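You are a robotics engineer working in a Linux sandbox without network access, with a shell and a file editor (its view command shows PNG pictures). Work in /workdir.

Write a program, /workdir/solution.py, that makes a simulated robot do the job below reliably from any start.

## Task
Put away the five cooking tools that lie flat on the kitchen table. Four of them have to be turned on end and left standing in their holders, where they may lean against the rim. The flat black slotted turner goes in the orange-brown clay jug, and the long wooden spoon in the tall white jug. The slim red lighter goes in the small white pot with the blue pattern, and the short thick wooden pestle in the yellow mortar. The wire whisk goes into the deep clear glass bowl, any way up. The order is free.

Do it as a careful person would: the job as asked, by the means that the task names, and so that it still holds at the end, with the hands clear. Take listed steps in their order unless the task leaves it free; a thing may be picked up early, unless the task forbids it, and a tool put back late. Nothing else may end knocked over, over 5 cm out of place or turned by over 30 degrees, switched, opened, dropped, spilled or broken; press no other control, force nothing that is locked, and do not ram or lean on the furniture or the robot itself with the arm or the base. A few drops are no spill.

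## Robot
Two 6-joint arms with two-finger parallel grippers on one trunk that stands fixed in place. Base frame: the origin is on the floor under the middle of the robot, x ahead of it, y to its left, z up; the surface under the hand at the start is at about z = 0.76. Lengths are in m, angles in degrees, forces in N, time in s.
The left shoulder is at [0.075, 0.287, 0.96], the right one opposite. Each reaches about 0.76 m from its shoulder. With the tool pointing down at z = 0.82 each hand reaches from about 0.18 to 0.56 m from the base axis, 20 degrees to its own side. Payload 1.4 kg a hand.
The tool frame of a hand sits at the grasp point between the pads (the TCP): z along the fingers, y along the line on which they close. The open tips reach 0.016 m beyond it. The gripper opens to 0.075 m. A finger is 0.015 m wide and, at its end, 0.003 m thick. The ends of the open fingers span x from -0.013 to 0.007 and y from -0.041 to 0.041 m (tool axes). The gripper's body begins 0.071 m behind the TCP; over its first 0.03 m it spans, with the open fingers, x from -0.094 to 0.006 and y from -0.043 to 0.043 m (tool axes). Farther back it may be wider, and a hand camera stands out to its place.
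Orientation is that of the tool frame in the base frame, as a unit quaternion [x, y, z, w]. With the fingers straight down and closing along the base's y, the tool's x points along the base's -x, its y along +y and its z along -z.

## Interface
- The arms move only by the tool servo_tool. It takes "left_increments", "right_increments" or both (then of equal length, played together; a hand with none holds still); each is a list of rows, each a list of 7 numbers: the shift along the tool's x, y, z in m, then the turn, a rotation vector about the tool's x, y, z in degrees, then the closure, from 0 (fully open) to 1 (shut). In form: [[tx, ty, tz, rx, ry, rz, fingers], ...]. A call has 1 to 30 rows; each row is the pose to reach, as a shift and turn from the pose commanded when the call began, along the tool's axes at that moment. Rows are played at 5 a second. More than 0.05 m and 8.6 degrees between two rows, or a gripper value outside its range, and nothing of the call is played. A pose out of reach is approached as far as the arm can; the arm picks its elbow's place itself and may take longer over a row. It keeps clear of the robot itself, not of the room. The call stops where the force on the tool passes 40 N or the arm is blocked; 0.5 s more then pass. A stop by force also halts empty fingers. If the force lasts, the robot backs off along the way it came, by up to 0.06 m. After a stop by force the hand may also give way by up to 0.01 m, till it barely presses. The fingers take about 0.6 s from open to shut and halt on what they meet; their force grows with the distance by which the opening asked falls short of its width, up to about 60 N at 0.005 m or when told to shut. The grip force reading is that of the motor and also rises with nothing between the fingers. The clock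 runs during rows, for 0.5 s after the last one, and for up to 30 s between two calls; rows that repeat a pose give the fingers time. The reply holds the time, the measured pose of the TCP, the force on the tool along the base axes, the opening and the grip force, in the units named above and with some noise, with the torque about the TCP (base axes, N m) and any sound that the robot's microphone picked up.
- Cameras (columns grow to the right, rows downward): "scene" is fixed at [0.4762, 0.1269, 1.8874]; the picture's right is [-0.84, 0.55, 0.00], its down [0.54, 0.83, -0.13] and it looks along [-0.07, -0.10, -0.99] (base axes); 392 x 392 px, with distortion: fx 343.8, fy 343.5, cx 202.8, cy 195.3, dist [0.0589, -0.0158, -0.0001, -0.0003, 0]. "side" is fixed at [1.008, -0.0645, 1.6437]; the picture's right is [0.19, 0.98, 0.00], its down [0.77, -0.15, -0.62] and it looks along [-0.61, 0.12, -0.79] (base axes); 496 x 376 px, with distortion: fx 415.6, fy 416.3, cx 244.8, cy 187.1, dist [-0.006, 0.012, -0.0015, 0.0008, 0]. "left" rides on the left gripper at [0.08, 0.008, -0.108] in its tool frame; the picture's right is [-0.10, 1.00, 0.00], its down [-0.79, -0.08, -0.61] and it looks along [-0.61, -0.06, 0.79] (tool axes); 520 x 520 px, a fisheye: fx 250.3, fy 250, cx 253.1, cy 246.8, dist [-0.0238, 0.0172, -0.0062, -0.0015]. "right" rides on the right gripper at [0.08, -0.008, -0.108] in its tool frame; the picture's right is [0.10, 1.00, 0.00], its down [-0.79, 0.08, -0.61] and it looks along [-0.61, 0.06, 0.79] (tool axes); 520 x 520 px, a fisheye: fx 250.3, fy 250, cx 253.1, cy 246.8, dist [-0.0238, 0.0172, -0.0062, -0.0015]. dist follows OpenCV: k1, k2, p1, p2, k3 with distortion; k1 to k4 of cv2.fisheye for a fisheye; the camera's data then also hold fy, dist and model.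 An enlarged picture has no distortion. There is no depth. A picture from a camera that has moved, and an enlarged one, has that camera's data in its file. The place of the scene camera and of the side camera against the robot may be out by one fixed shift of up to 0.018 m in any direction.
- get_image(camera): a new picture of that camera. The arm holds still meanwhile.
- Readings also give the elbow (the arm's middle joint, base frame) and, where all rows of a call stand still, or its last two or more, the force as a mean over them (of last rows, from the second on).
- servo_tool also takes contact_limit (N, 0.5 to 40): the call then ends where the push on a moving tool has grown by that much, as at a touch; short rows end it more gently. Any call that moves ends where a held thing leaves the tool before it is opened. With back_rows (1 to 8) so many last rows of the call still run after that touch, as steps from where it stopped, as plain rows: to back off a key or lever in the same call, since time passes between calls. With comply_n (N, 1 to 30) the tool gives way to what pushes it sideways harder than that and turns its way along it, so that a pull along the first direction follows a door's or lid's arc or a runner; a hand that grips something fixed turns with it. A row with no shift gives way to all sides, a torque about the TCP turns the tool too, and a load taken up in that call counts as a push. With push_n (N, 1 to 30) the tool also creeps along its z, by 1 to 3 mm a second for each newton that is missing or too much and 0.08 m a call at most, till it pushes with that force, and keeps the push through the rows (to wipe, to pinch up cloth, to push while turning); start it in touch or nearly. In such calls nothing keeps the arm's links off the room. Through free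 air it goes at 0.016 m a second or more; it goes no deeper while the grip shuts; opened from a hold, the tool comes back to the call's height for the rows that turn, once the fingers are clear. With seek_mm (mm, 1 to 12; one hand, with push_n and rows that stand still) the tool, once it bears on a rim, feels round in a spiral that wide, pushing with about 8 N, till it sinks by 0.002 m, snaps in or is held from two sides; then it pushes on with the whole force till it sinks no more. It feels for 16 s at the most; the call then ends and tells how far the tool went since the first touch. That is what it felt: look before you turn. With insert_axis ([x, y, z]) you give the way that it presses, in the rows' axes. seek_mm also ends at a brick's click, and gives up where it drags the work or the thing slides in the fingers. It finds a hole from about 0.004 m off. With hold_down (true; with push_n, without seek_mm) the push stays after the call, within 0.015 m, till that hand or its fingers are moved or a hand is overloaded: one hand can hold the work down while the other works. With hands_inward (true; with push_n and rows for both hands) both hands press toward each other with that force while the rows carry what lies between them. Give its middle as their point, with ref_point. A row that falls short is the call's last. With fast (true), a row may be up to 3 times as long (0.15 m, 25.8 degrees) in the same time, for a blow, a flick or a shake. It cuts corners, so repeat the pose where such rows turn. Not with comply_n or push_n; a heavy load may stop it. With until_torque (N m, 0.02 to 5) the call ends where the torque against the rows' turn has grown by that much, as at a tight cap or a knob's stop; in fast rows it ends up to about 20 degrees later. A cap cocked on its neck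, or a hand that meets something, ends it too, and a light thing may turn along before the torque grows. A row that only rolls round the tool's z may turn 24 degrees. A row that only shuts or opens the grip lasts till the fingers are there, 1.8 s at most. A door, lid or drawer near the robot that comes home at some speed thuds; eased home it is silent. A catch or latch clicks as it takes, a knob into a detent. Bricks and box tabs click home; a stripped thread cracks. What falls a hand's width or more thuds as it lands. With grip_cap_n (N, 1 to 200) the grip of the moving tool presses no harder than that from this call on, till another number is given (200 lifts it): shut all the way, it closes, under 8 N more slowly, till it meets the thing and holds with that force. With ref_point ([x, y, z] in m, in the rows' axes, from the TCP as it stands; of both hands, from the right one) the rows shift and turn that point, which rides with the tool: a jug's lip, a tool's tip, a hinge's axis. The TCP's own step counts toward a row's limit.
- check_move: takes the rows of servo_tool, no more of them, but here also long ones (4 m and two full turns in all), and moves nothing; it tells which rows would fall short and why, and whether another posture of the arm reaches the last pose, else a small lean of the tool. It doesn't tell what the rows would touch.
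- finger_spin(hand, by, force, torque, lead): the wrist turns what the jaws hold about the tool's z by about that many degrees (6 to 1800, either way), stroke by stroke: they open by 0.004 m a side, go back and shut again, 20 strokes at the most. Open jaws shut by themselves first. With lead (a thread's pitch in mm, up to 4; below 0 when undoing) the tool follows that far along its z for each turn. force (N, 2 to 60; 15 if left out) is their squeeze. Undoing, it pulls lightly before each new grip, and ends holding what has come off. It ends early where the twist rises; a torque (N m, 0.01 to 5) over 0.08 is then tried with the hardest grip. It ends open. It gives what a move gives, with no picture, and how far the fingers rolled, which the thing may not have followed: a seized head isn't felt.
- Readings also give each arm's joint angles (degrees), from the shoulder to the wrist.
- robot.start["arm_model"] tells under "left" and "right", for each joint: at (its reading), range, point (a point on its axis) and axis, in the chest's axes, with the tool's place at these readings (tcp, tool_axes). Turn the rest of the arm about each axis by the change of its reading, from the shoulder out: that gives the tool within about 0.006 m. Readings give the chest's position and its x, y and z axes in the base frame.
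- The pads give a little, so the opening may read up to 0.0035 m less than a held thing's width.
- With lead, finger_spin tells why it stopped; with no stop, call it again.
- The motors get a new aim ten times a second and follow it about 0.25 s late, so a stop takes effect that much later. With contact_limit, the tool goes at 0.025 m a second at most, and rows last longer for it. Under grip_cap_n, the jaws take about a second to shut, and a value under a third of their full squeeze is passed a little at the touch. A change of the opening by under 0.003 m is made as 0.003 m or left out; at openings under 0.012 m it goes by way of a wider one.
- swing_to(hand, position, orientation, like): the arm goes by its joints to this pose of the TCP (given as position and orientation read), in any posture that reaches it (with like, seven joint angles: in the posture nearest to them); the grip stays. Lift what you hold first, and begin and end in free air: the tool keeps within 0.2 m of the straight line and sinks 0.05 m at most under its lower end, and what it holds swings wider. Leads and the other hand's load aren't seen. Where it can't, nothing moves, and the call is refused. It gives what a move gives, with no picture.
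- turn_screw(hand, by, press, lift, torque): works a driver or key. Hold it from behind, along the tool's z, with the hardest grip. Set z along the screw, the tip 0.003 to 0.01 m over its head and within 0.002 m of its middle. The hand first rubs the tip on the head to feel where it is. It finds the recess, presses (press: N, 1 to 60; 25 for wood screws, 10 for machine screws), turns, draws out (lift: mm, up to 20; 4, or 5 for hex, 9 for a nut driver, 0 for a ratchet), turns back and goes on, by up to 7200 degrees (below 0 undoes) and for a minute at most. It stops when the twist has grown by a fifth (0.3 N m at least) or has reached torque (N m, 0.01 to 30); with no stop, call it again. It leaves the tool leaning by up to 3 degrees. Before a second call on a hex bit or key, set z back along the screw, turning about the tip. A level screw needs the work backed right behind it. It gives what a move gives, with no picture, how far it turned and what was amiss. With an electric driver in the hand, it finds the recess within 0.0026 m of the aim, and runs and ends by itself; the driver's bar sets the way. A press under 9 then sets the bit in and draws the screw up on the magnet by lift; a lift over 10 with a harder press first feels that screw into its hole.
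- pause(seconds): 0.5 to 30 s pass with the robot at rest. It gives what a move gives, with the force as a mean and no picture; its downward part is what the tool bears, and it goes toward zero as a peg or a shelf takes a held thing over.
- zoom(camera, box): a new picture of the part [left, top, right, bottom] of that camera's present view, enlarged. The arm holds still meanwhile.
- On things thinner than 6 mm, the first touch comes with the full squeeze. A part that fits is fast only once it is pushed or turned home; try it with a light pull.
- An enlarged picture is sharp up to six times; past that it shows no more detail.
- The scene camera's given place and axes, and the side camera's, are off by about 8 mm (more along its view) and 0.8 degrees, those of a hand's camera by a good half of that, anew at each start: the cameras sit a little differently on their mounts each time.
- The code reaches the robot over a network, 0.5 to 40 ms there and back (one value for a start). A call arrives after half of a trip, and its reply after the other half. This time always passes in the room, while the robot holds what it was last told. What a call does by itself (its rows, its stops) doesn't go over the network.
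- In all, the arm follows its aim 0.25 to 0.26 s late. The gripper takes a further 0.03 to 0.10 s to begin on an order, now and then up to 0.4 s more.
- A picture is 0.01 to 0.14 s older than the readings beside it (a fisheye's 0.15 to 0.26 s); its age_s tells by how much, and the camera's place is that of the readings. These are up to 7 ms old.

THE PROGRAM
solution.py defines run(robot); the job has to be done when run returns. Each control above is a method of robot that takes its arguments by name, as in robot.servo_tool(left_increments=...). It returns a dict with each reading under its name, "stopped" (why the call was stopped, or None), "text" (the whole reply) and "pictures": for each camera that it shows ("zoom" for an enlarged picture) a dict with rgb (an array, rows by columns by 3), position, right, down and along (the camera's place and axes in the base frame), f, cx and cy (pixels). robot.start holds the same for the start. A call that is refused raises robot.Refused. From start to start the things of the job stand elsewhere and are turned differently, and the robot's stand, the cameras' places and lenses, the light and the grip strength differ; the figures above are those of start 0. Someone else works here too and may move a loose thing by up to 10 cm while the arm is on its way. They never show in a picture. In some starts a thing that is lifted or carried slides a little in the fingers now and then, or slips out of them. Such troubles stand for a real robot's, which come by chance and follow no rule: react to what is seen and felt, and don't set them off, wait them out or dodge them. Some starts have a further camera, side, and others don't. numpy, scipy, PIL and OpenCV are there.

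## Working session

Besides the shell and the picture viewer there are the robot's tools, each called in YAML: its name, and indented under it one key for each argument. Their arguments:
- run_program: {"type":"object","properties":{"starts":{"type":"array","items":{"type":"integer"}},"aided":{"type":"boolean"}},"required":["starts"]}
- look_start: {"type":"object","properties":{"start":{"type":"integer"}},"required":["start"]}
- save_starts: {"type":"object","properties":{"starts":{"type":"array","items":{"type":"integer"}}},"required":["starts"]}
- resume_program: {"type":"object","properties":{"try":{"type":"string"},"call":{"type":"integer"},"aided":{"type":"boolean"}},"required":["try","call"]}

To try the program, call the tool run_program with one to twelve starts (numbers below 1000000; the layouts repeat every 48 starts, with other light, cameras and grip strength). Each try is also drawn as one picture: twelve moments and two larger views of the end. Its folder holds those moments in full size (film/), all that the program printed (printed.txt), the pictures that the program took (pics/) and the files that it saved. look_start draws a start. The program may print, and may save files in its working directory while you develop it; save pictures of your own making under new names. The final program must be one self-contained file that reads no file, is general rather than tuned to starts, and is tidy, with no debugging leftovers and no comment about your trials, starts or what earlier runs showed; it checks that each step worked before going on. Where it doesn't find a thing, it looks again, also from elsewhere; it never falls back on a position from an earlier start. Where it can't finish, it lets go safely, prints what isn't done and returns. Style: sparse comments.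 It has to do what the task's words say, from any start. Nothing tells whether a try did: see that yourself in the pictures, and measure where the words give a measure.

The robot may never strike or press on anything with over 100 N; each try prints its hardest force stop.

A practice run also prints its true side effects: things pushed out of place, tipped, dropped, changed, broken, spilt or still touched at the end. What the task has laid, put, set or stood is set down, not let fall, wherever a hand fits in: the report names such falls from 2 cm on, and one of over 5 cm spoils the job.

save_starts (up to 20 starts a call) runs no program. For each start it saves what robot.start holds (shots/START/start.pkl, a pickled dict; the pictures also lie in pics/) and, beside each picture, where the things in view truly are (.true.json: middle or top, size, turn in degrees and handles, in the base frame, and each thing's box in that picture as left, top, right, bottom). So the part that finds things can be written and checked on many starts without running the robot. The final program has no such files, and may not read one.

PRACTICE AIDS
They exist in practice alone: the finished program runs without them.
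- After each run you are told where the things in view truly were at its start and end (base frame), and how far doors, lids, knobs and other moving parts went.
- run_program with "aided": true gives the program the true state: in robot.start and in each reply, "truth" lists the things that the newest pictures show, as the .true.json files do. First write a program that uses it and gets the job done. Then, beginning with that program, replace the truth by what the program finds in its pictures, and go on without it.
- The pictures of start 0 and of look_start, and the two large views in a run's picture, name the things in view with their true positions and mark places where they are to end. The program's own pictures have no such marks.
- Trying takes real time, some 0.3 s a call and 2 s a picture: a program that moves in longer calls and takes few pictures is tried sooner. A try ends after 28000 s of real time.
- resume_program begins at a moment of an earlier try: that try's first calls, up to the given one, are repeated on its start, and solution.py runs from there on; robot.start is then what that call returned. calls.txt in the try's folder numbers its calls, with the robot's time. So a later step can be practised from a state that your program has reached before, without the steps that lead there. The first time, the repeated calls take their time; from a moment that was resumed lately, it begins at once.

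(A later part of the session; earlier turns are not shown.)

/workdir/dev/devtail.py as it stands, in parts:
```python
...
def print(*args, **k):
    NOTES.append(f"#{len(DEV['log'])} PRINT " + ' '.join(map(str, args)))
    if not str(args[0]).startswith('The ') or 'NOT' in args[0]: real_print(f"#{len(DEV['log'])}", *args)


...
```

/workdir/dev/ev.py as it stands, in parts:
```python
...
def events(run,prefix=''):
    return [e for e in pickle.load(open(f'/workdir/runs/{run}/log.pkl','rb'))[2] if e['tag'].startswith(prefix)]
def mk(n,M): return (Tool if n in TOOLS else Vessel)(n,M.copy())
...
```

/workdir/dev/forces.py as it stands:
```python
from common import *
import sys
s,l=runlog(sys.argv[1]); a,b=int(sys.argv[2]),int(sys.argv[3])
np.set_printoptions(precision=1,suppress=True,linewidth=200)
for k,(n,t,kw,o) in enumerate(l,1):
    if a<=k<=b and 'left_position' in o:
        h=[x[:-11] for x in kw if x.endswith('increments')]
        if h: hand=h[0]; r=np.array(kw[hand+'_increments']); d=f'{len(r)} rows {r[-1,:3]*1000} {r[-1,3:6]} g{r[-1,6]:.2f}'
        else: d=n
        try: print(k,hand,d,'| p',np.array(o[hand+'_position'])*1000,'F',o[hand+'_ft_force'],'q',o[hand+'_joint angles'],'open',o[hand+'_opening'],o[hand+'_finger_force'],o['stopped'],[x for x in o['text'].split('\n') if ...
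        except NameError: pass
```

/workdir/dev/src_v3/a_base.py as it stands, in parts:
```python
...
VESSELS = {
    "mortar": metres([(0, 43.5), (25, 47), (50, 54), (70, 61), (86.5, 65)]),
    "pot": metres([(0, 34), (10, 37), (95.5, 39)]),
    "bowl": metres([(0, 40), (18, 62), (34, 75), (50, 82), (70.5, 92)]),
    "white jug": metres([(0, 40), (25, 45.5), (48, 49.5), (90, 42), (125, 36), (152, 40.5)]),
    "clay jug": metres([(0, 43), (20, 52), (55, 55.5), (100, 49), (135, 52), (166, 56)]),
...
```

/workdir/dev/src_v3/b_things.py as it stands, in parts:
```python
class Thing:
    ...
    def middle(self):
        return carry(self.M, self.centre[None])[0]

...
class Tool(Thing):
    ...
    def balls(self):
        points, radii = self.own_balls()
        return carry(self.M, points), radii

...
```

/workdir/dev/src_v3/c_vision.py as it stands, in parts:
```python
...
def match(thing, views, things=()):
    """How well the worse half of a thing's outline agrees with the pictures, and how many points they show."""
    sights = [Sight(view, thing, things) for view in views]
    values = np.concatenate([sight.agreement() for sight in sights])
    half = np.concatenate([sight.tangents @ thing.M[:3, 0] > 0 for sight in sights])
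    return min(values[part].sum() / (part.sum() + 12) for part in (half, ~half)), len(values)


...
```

View /workdir/view/c.png

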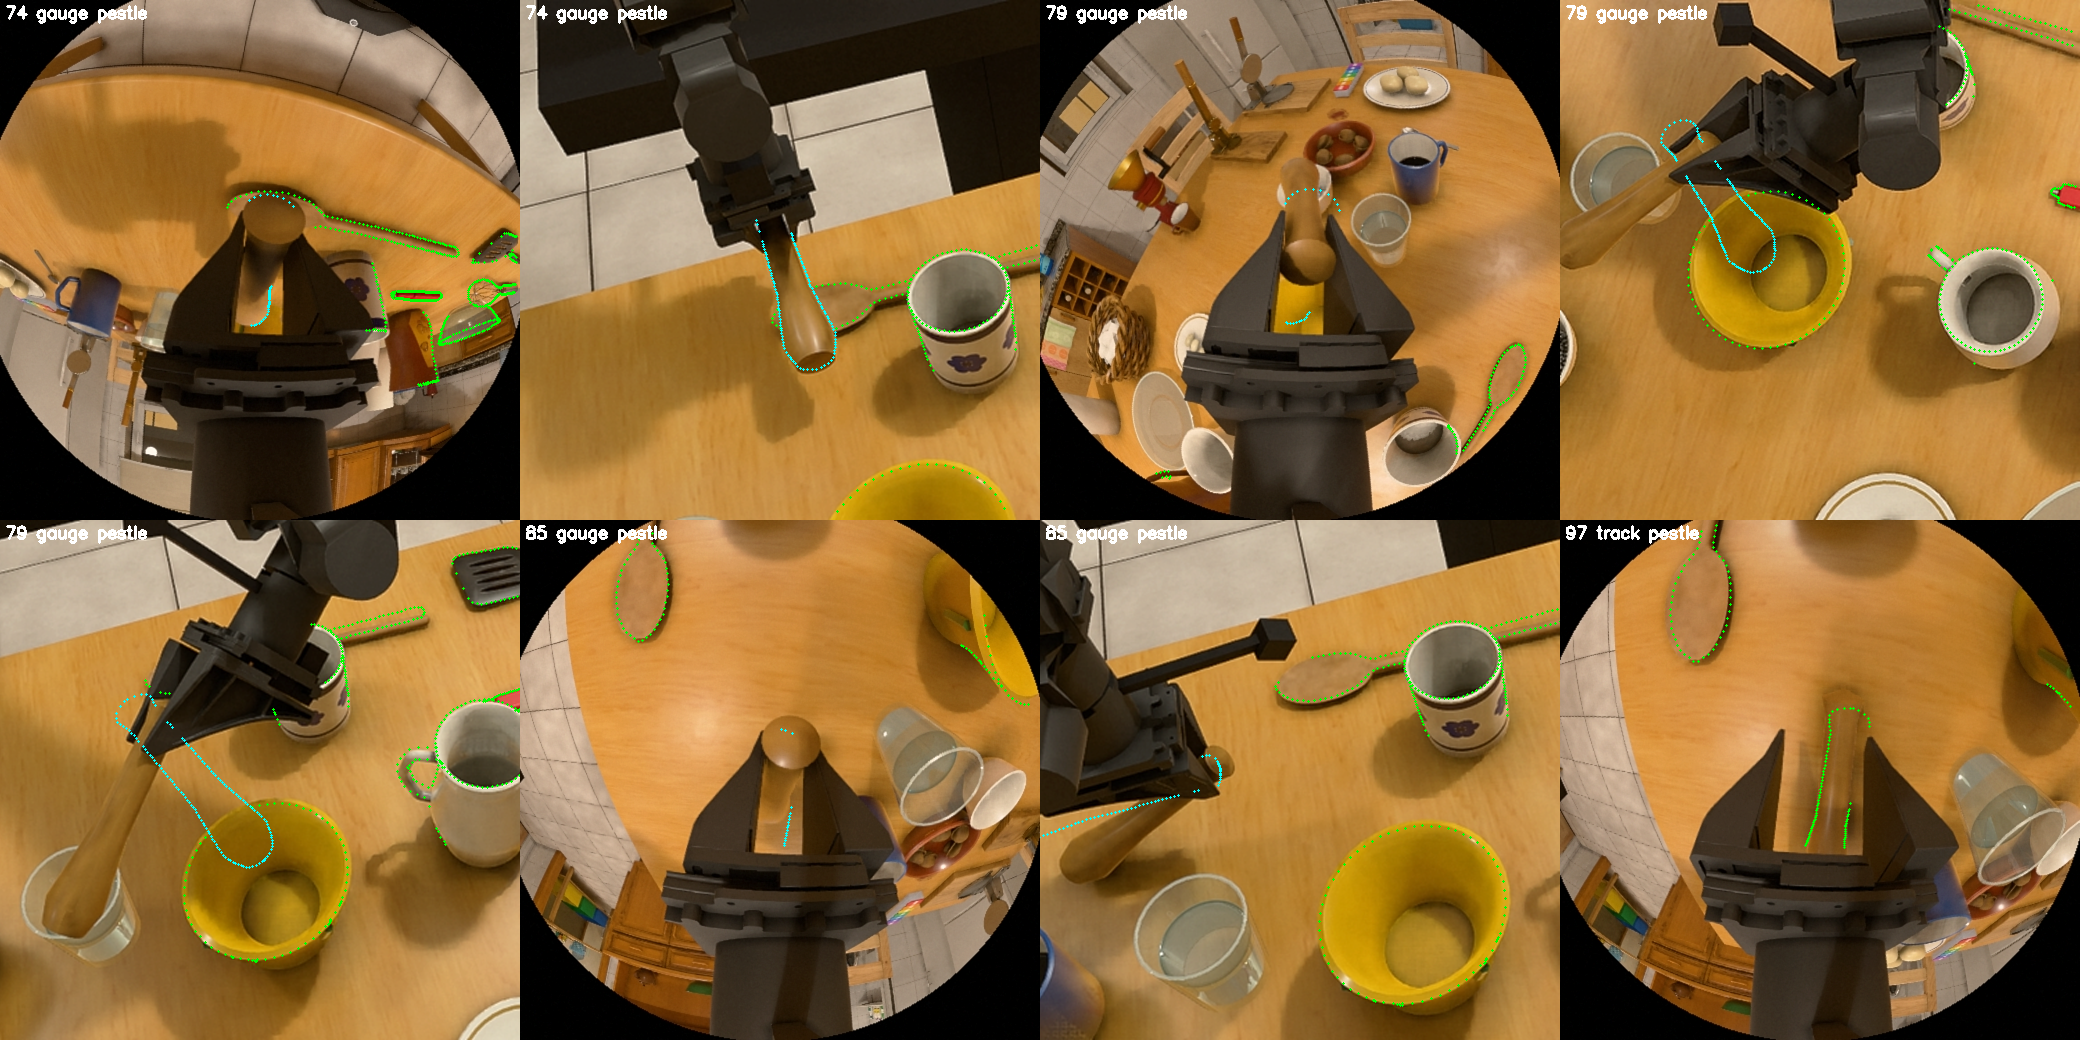

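```bash
cd /workdir/runs; python3 - <<'EOF'
import re,glob,collections,numpy as np
S=collections.defaultdict(list)
for f in sorted(glob.glob('01[01]_*/notes.txt')):
    for l in open(f):
        m=re.match(r'#(\d+) c\d+ gauge (\S+) \((\S+) (\d+)\) \[(.*?)\] \[(\w+) mid .* err \[(.*?)\]',l)
        if m:
            tw=np.array(m[5].split(),float); S[m[6]].append(float(m[2]))
            if float(m[2])<0.17 or np.abs(tw[:3]).max()>5 or np.abs(tw[3:]).max()>7: print(f[9:12],m[1],m[6],m[2],m[3],m[4],tw.round(),m[7])
for k,v in S.items(): print(k,len(v),np.percentile(v,[0,5,25,50,100]).round(2))
EOF
grep -h -B8 "left the tool" 011_start{295,331}/notes.txt | grep -v -e bias -e vessel | cut -c1-200
```

```text
249 74 pestle 0.325 0.276 283 [-8. -1. -1.  1. -0.  1.]  7 -3  1
249 87 pestle 0.369 0.403 313 [-6.  0.  0.  0.  2. -1.]  2 -3 -2
249 236 lighter 0.614 0.614 244 [-5.  1.  0.  0.  1. -2.]  6 -4 -1
249 241 lighter 0.479 0.498 254 [-8.  0.  0. -0.  3.  0.] 11 -2  1
249 337 turner 0.574 0.561 234 [-8. -0.  1. -1.  0. -1.] 10 -3  5
252 293 lighter 0.601 0.593 329 [-5.  0. -0.  2.  1. -2.]  1 -1 -2
253 74 pestle 0.307 0.421 215 [-11.  -9.   0.   5.  -4.  -2.] -7  9 -8
253 80 pestle 0.005 0.269 273 [-8.  7. -1. -3.  1.  6.] -2  9 -1
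253 213 lighter 0.613 0.596 206 [ 6.  0.  1. -0. -2.  4.] -7  8  4
253 219 lighter 0.339 0.263 350 [-8.  0. -0.  0.  2.  0.] -2  9  3
253 227 lighter 0.277 0.266 290 [-11.   1.   0.   1.   2.  -1.] -2 10 -1
257 79 pestle -0.042 0.058 287 [-6.  7. -2.  0.  0. -3.]  6 20 -3
257 87 pestle 0.089 -0.003 231 [-4.  0.  1. -1.  3. -2.]  3 23 -3
257 246 whisk 0.302 0.341 263 [-5.  1.  0. -1.  1. -2.] -11   8  -7
257 298 lighter 0.471 0.484 294 [-6.  1.  0. -0.  2. -1.] -3  7  2
257 303 lighter 0.358 0.365 286 [ 9.  0. -0. -0. -4.  2.] 5 9 3
257 347 spoon 0.408 0.360 219 [ 8. -1.  0. -2. -2.  1.] 5 6 4
257 362 spoon 0.419 0.443 159 [-6.  0. -2.  1. -0. -0.] -4 13 -1
260 139 pestle 0.254 0.296 295 [ 1.  0.  0.  3.  0. -7.]  0  5 -8
260 152 pestle 0.421 0.427 341 [ 6. -0. -0.  2. -0. -1.]  2  3 -3
280 74 pestle 0.455 0.455 246 [-6. -1. -1. -3. -1. -2.]  0  6 -5
280 220 lighter 0.361 0.419 274 [ 5. -0.  0. -1.  2.  2.] 1 6 1
280 264 spoon 0.487 0.506 246 [-9. -1. -0. -1.  2. -2.]  1  3 -2
280 279 spoon 0.361 0.374 194 [-6. -1. -0. -0.  2. -2.] -1  9 -1
282 91 pestle 0.394 0.343 317 [-6.  1. -2. -0. -1. -2.]   2 -10  -3
282 297 whisk 0.330 0.411 264 [ 6.  0.  0. -4. -0.  3.] 18 -8 -6
282 461 lighter 0.507 0.482 346 [ 6.  0. -1. -0. -0. -0.] 11 -6  0
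282 475 lighter 0.335 0.325 240 [-5. -1. -1. -0.  1.  2.]  5 -9  2
282 580 turner 0.221 0.306 118 [ 1. -0.  0. 10. -1.  2.]  2 -3 -3
285 246 spoon 0.294 0.400 222 [-1.  0.  0. -8.  1.  2.] -18  -8  -5
295 79 pestle -0.073 0.042 268 [ -4.  26.  -0. -15.   2.  -0.] -36  80 -28
295 85 pestle 0.107 0.059 160 [ 1. -1. -0.  6. -1. -4.] -13 -16  24
295 342 lighter 0.346 0.345 272 [-6.  2. -2.  1.  1. -0.] -11  -1  -1
299 79 pestle 0.284 0.238 251 [ 7. -1. -1.  3.  0.  6.]  2  6 -3
299 196 lighter 0.515 0.525 326 [ 6.  1.  1. -0. -2.  1.] -1  4 -1
299 201 lighter 0.305 0.510 378 [ 2.  7. -2.  0. -0. -4.]  1  5 -1
299 350 turner 0.427 0.580 207 [ 1. -9.  1.  1.  0.  2.] -4  7  4
331 79 pestle 0.171 0.362 290 [ 2. -7.  1. -4.  2.  2.] -3  2 -6
335 79 pestle 0.088 0.331 272 [-7. -9. -0. -4. -2.  5.]  7  1 -5
335 202 lighter 0.498 0.479 244 [ 5.  0. -0. -4. -2.  4.]  3  1 -1
335 241 lighter 0.444 0.500 246 [-5. -1. -1. -1.  1. -0.] 3 1 0
335 254 lighter 0.365 0.332 252 [-6.  1.  0.  0.  1.  2.] 5 1 1
335 358 turner 0.312 0.323 120 [ 5. -0.  0.  0.  1.  4.] -1  3  3
pestle 48 [-0.07  0.03  0.26  0.34  0.54]
whisk 56 [0.24 0.27 0.33 0.37 0.46]
lighter 47 [0.2  0.28 0.36 0.45 0.64]
spoon 39 [0.23 0.3  0.36 0.41 0.52]
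turner 42 [0.22 0.26 0.31 0.41 0.64]
#183 c136 track whisk 0.301 (0.298 0.192 0.156) [whisk mid [0.47 0.3  0.78] x [ 0.019 -1.    -0.004] err [-10   0  -7] true yaw -90.0 tilt 0]
#184 c136 descend 0.837 [-2.936 -0.58  -2.78 ]
#185 c136 descend 0.802 [ 3.3 -0.3  2.3]
#188 c136 descend 0.790 [-0.246 -0.849 -0.346]
#189 c136 descend 0.782 [ 0.627 -0.487  0.74 ]
#190 c136 shut 0.020 0.020
#191 c136 STOPPED stopped in row 4 (left hand): the held thing left the tool; the commanded pose is now the measured one
#191 c136 TEXT stopped in row 4 (left hand): the held thing left the tool; the commanded pose is now the measured one
#191 PRINT Trying again: the left arm stopped: stopped in row 4 (left hand): the held thing left the tool; the commanded pose is now the measured one
--
#328 c185 descend 0.785 [-0.372 -0.385 -1.175]
#329 c185 descend 0.777 [-3.1  0.7  0.5]
#330 c185 shut 0.009 0.008
#335 c185 gauge 0.624 (0.627 260) [-1.2 -0.4 -0.3 -1.  -0.3 -3. ] [turner mid [0.365 0.184 0.822] x [-0.007 -1.    -0.015] err [-7  1  5] true yaw -90.0 tilt 2]
#335 c185 placing 0.306 [ 0.147 -0.147  0.978] [ 0.147 -0.147  0.978]
#335 c186 route [37.1 59.6 48.  47.8 66.4 34.3 43.5 46.2]
#336 c186 STOPPED stopped in row 5 (left hand): the held thing left the tool; the commanded pose is now the measured one
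#336 c186 TEXT stopped in row 5 (left hand): the held thing left the tool; the commanded pose is now the measured one
#336 PRINT Trying again: the left arm stopped: stopped in row 5 (left hand): the held thing left the tool; the commanded pose is now the measured one
```

```bash
cd /workdir/runs; awk '{n=substr($1,2)+0} n>=325 && n<=420' 011_start299/notes.txt | grep -v -e bias -e route -e descend | cut -c1-220 | head -40; echo; awk '{n=substr($1,2)+0} n>=155 && n<=240' 011_start322/notes.txt | grep -v -e route -e vessel | cut -c1-220 | head -40; cd ../dev;  python3 ev.py 011_start299 345
```

```text
#327 c185 vessel mortar 2 -0.061
#327 c185 vessel clay jug 171 0.563
#327 c185 vessel white jug 182 0.460
#327 c185 vessel pot 50 0.596
#327 c185 vessel bowl 30 0.285
#327 c187 track turner 0.541 (0.529 0.180 0.096) [turner mid [0.446 0.281 0.775] x [-0.072 -0.997  0.002] err [-4  6  5] true yaw -95.0 tilt 0]
#334 c187 shut 0.009 0.009
#339 c187 gauge 0.562 (0.561 178) [ 0.151 -0.54   0.032 -1.12   0.379 -2.656] [turner mid [0.438 0.283 0.818] x [-0.072 -0.997  0.008] err [-4  5  4] true yaw -95.0 tilt 2]
#339 c188 placing 0.594 [0.208 0.    0.978] [0.208 0.    0.978]
#345 c189 track clay jug 0.068 (0.140 0.065 0.016) [clay jug mid [0.662 0.128 0.926] x [ 0.988  0.154 -0.   ]]
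#345 PRINT Trying again: the clay jug isn't where it was
#345 c189 lay 1.480
#350 c190 gauge 0.427 (0.580 207) [ 0.8 -8.7  0.6  1.1  0.4  2.2] [turner mid [0.456 0.315 0.828] x [ 0.005 -0.981  0.192] err [-4  7  4] true yaw -90.0 tilt 11]
#363 c192 track turner 0.565 (0.571 0.179 0.108) [turner mid [0.442 0.33  0.775] x [-0.001 -1.     0.002] err [-4  4  5] true yaw -91.0 tilt 0]
#372 c193 review morta=0.487 clay =0.039 white=0.441 pot=0.493 bowl=0.233 pestl=0.452 whisk=0.370 light=0.457 spoon=0.404 turne=0.617
#412 c205 search clay jug (0.494) ([clay jug mid [0.66  0.147 0.926] x [ 1.     0.015 -0.   ]])
#412 c207 plan turner 0.401 left [ 0.195  0.     0.    -1.     0.   ] 0
#418 c208 vessel mortar 0 0
#418 c208 vessel clay jug 177 0.520
#418 c208 vessel white jug 88 0.399
#418 c208 vessel pot 24 0.669
#418 c208 vessel bowl 62 0.388
#418 c210 track turner 0.575 (0.565 0.358 0.174) [turner mid [0.442 0.331 0.776] x [-0.004 -1.    -0.003] err [-4  5  6] true yaw -91.0 tilt 0]

#159 c136 review morta=0.441 clay =0.517 white=0.432 pot=0.562 bowl=0.211 turne=0.572 light=0.454 spoon=0.266 pestl=0.510 whisk=0.356
#159 c141 standing 0.441 [whisk mid [0.671 0.386 0.851] x [-0.088  0.893  0.441] err [17  6  6] true yaw 91.0 tilt 43]
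#159 c141 search whisk (0.225 0.617) ([whisk mid [0.378 0.081 0.781] x [-0.209 -0.978 -0.003] err [-276 -299  -64] true yaw 91.0 tilt 43])
#159 c142 plan lighter 10.291 right [ 0.118 -0.524  0.     1.     1.   ] 0
#163 c143 bias right [-0.1  0.1 -0.1 -3.4 -4.2  0.3]
#165 c144 track lighter 0.449 (0.464 0.443 0.268) [lighter mid [ 0.551 -0.025  0.765] x [-0.006 -1.     0.   ] err [ 6  8 -1] true yaw 0.0 tilt 90]
#166 c144 descend 0.831 [-0.9 -1.2 -6.7]
#167 c144 descend 0.796 [2.8 1.2 8.8]
#169 c144 bias right [ -0.1  -0.1   0.9   3.4 -17.2  -3. ]
#170 c144 descend 0.784 [ 1.3 -5.8 -8.9]
#171 c144 descend 0.776 [-0.404 -2.317 -0.366]
#172 c144 shut 0.019 0.000
#174 PRINT Trying again: the fingers missed the lighter
#183 c145 review morta=0.451 clay =0.521 white=0.433 pot=0.561 bowl=0.221 turne=0.570 light=-0.066 spoon=0.262 pestl=0.516 whisk=0.437
#205 c151 search lighter (0.634 0.524 0.357) ([lighter mid [0.514 0.046 0.766] x [-0.005 -1.     0.001] err [6 2 0] true yaw 0.0 tilt 90])
#205 c152 plan lighter 2.957 left [0.014 0.175 0.    1.    1.   ] 132
#209 c152 bias left [ 0.581 -0.26  -0.105 -1.848  0.372  1.61 ]
#211 c153 track lighter 0.483 (0.484 0.415 0.286) [lighter mid [0.514 0.047 0.766] x [-0.005 -1.     0.003] err [6 3 0] true yaw 0.0 tilt 90]
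#212 c153 descend 0.833 [-3.  -1.7 -3.3]
#213 c153 descend 0.798 [ 2.9 -3.   3.3]
#215 c154 bias left [ 0.579 -0.28   0.12  -0.817  0.569  1.574]
#216 c154 descend 0.786 [ 0.504  0.901 -0.234]
#217 c154 descend 0.778 [-0.705  0.877 -0.747]
#218 c154 shut 0.023 0.021
#221 c154 bias left [ 0.514 -0.251 -0.166 -0.351  0.433  2.082]
#223 c154 gauge 0.432 (0.436 332) [-2.392  0.74   0.973  0.542  0.085 -1.914] [lighter mid [0.508 0.047 0.806] x [ 0.013 -1.    -0.018] err [ 7  1 -2] true yaw 1.0 tilt 90]
#223 c154 placing 1.623 [-0.135  0.135 -0.982] [-0.135  0.135 -0.982]
#227 c155 bias left [-0.141  0.637  0.264  1.605  2.46   1.416]
#229 c155 track pot 0.477 (0.476) [pot mid [ 0.491 -0.172  0.856] x [ 1.    -0.013 -0.   ]]
#229 c156 gauge 0.446 (0.448 370) [-1.8 -0.7 -0.6 -1.1  1.4 -3.8] [lighter mid [ 0.506 -0.176  0.96 ] x [-0.125  0.154 -0.98 ] err [ 9 -1  1] true yaw -137.0 tilt 169]
#229 c156 placing 1.563 [-0.135  0.135 -0.982] [-0.135  0.135 -0.982]
#231 c156 descend 0.990 [-0.9 -0.8 -6.1]
#232 c156 descend 0.950 [-0.1 -2.2 19.2]
#233 c156 descend 0.910 [-0.68   1.034 -2.749]
#235 c156 bias left [-0.147  0.897  0.466  2.298 -1.724  1.57 ]
#237 c156 gauge 0.472 (0.452 253) [ 1.219  1.006 -1.209  1.165 -0.072  2.078] [lighter mid [ 0.492 -0.177  0.852] x [-0.114  0.149 -0.982] err [7 0 0] true yaw -139.0 tilt 169]
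#238 c156 descend 0.898 [-3.1  2.  -7.9]
#239 c156 descend 0.886 [ 0.941 -0.003  1.716]
#240 c156 descend 0.880 [ 2.3 -1.1  4.9]
```

View /workdir/view/c.png

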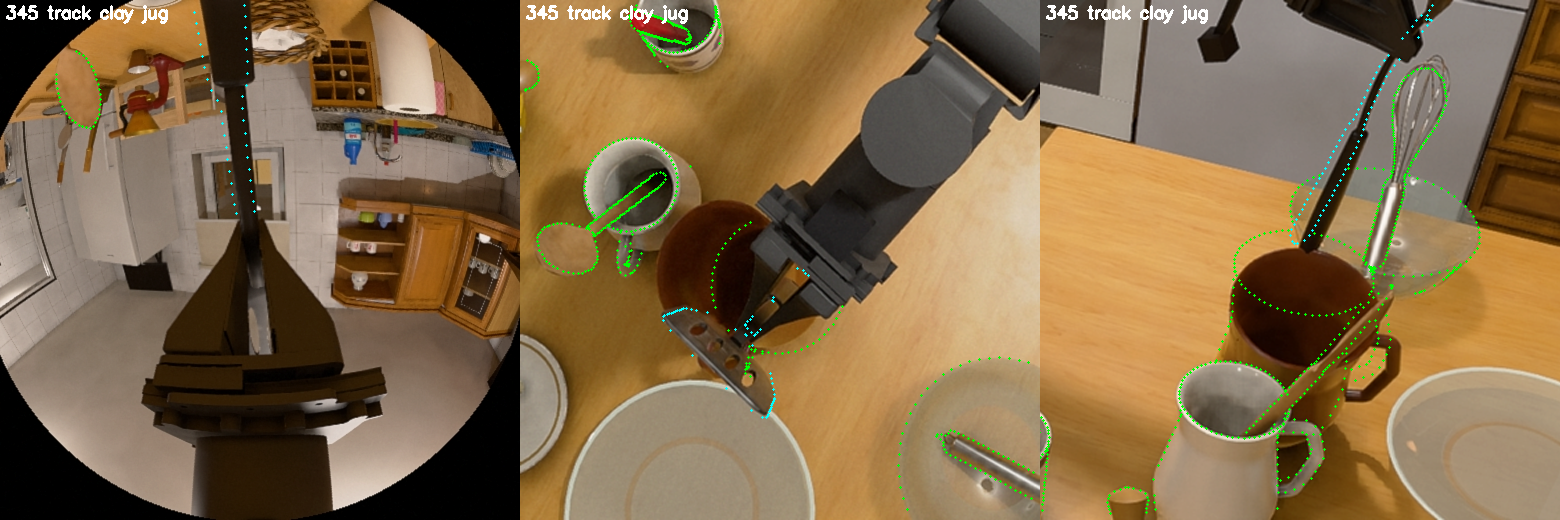

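```bash
cd /workdir/dev; python3 - <<'EOF'
from ev import *
last=None
for e in events('011_start299'):
    t=e['truth'].get('clay jug'); s=str((e['known']['clay jug'][:2,3].round(3),t and t['centre'],t and t['yaw']))
    if s!=last: print(e['k'],e['tag'],s)
    last=s
EOF
grep -n "clay" ../runs/011_start299/notes.txt | grep -v -e review -e survey| cut -c1-150; python3 ev.py 011_start322 165; 
```

```text
50 survey (array([0.66, 0.15]), [0.676, 0.14, 0.843], -90.0)
345 track clay jug (array([0.66, 0.15]), [0.682, 0.114, 0.851], -90.0)
350 gauge turner (array([0.66, 0.13]), [0.676, 0.14, 0.843], -91.0)
418 track turner (array([0.66, 0.15]), [0.676, 0.14, 0.843], -91.0)
2:#10 c2 search clay jug (0.383) ([clay jug mid [0.674 0.154 0.926] x [ 1. -0. -0.]])
7:#50 c60 search clay jug (0.514) ([clay jug mid [0.66  0.149 0.926] x [ 1.    -0.009 -0.   ]])
22:#64 c104 vessel clay jug 84 0.499
45:#87 c109 vessel clay jug 205 0.500
64:#135 c125 vessel clay jug 144 0.564
87:#159 c128 vessel clay jug 150 0.578
104:#184 c137 vessel clay jug 216 0.517
133:#214 c143 vessel clay jug 130 0.569
151:#240 c161 vessel clay jug 5 0.536
175:#264 c165 vessel clay jug 244 0.486
193:#290 c176 vessel clay jug 78 0.685
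206:#327 c185 vessel clay jug 171 0.563
222:#345 c189 track clay jug 0.068 (0.140 0.065 0.016) [clay jug mid [0.662 0.128 0.926] x [ 0.988  0.154 -0.   ]]
223:#345 PRINT Trying again: the clay jug isn't where it was
237:#412 c205 search clay jug (0.494) ([clay jug mid [0.66  0.147 0.926] x [ 1.     0.015 -0.   ]])
242:#418 c208 vessel clay jug 177 0.520
258:#435 c212 track clay jug 0.348 (0.333 0.005 -0.002) [clay jug mid [0.659 0.147 0.926] x [ 0.989  0.149 -0.   ]]
267:#444 c213 vessel clay jug 235 0.452
286:#465 PRINT The turner is in the clay jug.
```

View /workdir/view/c.png

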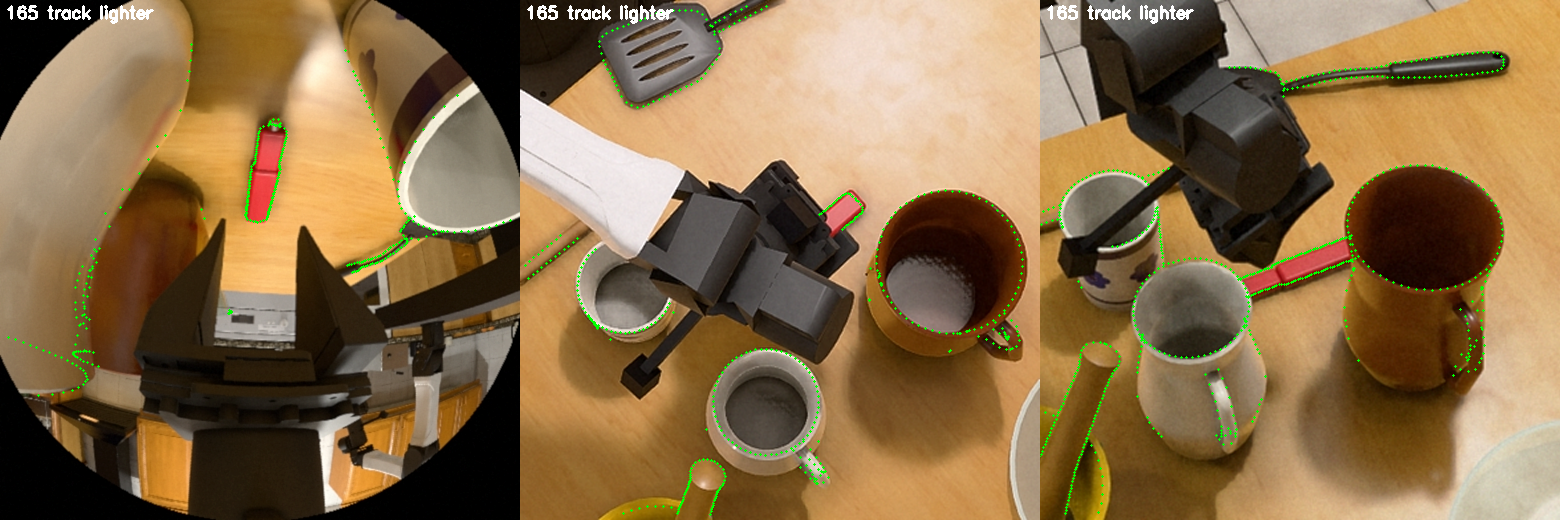

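```bash
cd /workdir/dev; python3 forces.py 011_start299 335 348 | cut -c1-200;  awk '{n=substr($1,2)+0} n>=335 && n<=346' ../runs/011_start299/notes.txt | cut -c1-200; cat > t44.py <<'EOF'
# foot height at the first look above a holder: true and modelled
from ev import *
import sys,glob
for d in sorted(glob.glob('/workdir/runs/01[01]_*/log.pkl')):
    r=d.split('/')[-2]; last=-99
    for e in events(r):
        if e['tag'].startswith('track ') and e['tag'][6:] in VESSELS:
            a=[a for a in e['arms'] if a['load']][0]; n=a['load'][0]; t=mk(n,a['M']@a['load'][1]); h=mk(e['tag'][6:],e['known'][e['tag'][6:]])
            c,rad=t.balls(); k=(c[:,2]-rad).argmin(); tr=e['truth'][n]
            print(r[-3:],e['k'],f'{n:8s}','foot above rim %4.0f'%((c[k,2]-rad[k]-h.middle[2])*1000),'off',((c[k]-h.middle)[:2]*1000).round(),'true-model z %3.0f'%((tr['centre'][2]-t.middle[2])*1000))
EOF
python3 t44.py | awk '{print}' | sort -k7 -n | head -24
```

```text
335 left 4 rows [ -0.9   1.8 -59.5] [ 0.  0. -0.] g1.00 | p [438.3 244.4 822.1] F [-3.9, 0.6, -3.4] q [14.6, 33.1, 0.0, 98.6, 47.8, 89.5, -78.3] open 0.0086 50.6 None []
336 left pause | p [438.5 243.9 822.3] F [-0.8, 1.0, -2.7] q [14.7, 33.1, 0.0, 98.6, 47.8, 89.5, -78.3] open 0.0086 50.0 None []
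340 left 30 rows [ 222.2  131.8 -160.8] [-32.7 -29.6 -94.4] g1.00 | p [578.  460.7 977.4] F [-7.0, -1.8, -4.4] q [-19.9, 37.6, 0.0, 60.5, 44.8, 78.7, -10.1] open 0.0083 50.3 None []
341 left 14 rows [-160.1 -332.4  -87.3] [ 20.3 -39.3   7.6] g1.00 | p [ 678.7  148.3 1149.1] F [-8.8, 2.8, -7.3] q [12.8, 34.0, 0.0, 55.1, 13.0, 87.2, 3.5] open 0.0083 49.5 None []
342 left pause | p [ 678.8  148.4 1150.4] F [-2.0, 1.2, -3.8] q [12.8, 34.0, 0.0, 55.0, 13.0, 87.2, 3.5] open 0.0083 50.1 None []
346 left 26 rows [ 350.7   99.3 -193.7] [45.3 67.  65.2] g1.00 | p [459.2 275.8 841.1] F [3.1, 0.3, -1.4] q [8.8, 31.1, 0.0, 96.9, 47.3, 87.8, -79.7] open 0.0083 50.1 None []
347 left pause | p [459.1 275.7 841.1] F [3.7, 0.0, -0.9] q [8.8, 31.0, 0.0, 96.9, 47.3, 87.8, -79.7] open 0.0083 50.1 None []
#337 c187 bias left [-0.162 -0.171 -0.294 -0.915  1.925 -2.55 ]
#339 c187 gauge 0.562 (0.561 178) [ 0.151 -0.54   0.032 -1.12   0.379 -2.656] [turner mid [0.438 0.283 0.818] x [-0.072 -0.997  0.008] err [-4  5  4] true yaw -95.0 tilt 2]
#339 c188 placing 0.594 [0.208 0.    0.978] [0.208 0.    0.978]
#339 c188 route [35.7 66.6 34.5 41.  34.1 44.1 33.5 38.9]
#343 c188 bias left [-0.204 -0.067  0.129  0.604  1.854  1.819]
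#345 c189 track clay jug 0.068 (0.140 0.065 0.016) [clay jug mid [0.662 0.128 0.926] x [ 0.988  0.154 -0.   ]]
#345 PRINT Trying again: the clay jug isn't where it was
#345 c189 lay 1.480
#345 c190 route [19.7 41.7 41.9 33.4 37.4 43.6 53.7 55.4]
282 85 pestle   foot above rim    6 off [-14.  11.] true-model z   5
282 97 pestle   foot above rim    6 off [-13.  11.] true-model z   5
285 298 turner   foot above rim   14 off [-24.   2.] true-model z   4
299 345 turner   foot above rim   15 off [-11.  19.] true-model z  -1
252 84 pestle   foot above rim   18 off [-11.  16.] true-model z   2
252 350 spoon    foot above rim   19 off [-13.   8.] true-model z  -1
253 269 spoon    foot above rim   19 off [-13.  -0.] true-model z  -5
331 189 whisk    foot above rim   21 off [-5. 34.] true-model z   2
249 342 turner   foot above rim   22 off [-11.   5.] true-model z   7
331 238 lighter  foot above rim   24 off [-0.  8.] true-model z  -1
253 320 turner   foot above rim   25 off [-16.   3.] true-model z   2
282 571 turner   foot above rim   25 off [-10.  11.] true-model z  -1
295 342 lighter  foot above rim   25 off [9. 5.] true-model z   1
257 353 spoon    foot above rim   27 off [-12.   1.] true-model z   1
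257 405 turner   foot above rim   27 off [-14.   1.] true-model z   1
335 349 turner   foot above rim   27 off [-14.   8.] true-model z   2
249 241 lighter  foot above rim   28 off [-8.  3.] true-model z  -2
253 169 whisk    foot above rim   28 off [-10.  34.] true-model z   1
257 79 pestle   foot above rim   28 off [-18.   9.] true-model z   4
285 196 lighter  foot above rim   28 off [ 5. 10.] true-model z  -3
299 201 lighter  foot above rim   28 off [-1.  4.] true-model z   1
257 303 lighter  foot above rim   29 off [-8.  1.] true-model z  -3
260 144 pestle   foot above rim   29 off [-8. -8.] true-model z   1
260 441 turner   foot above rim   29 off [-14.   0.] true-model z   1
```

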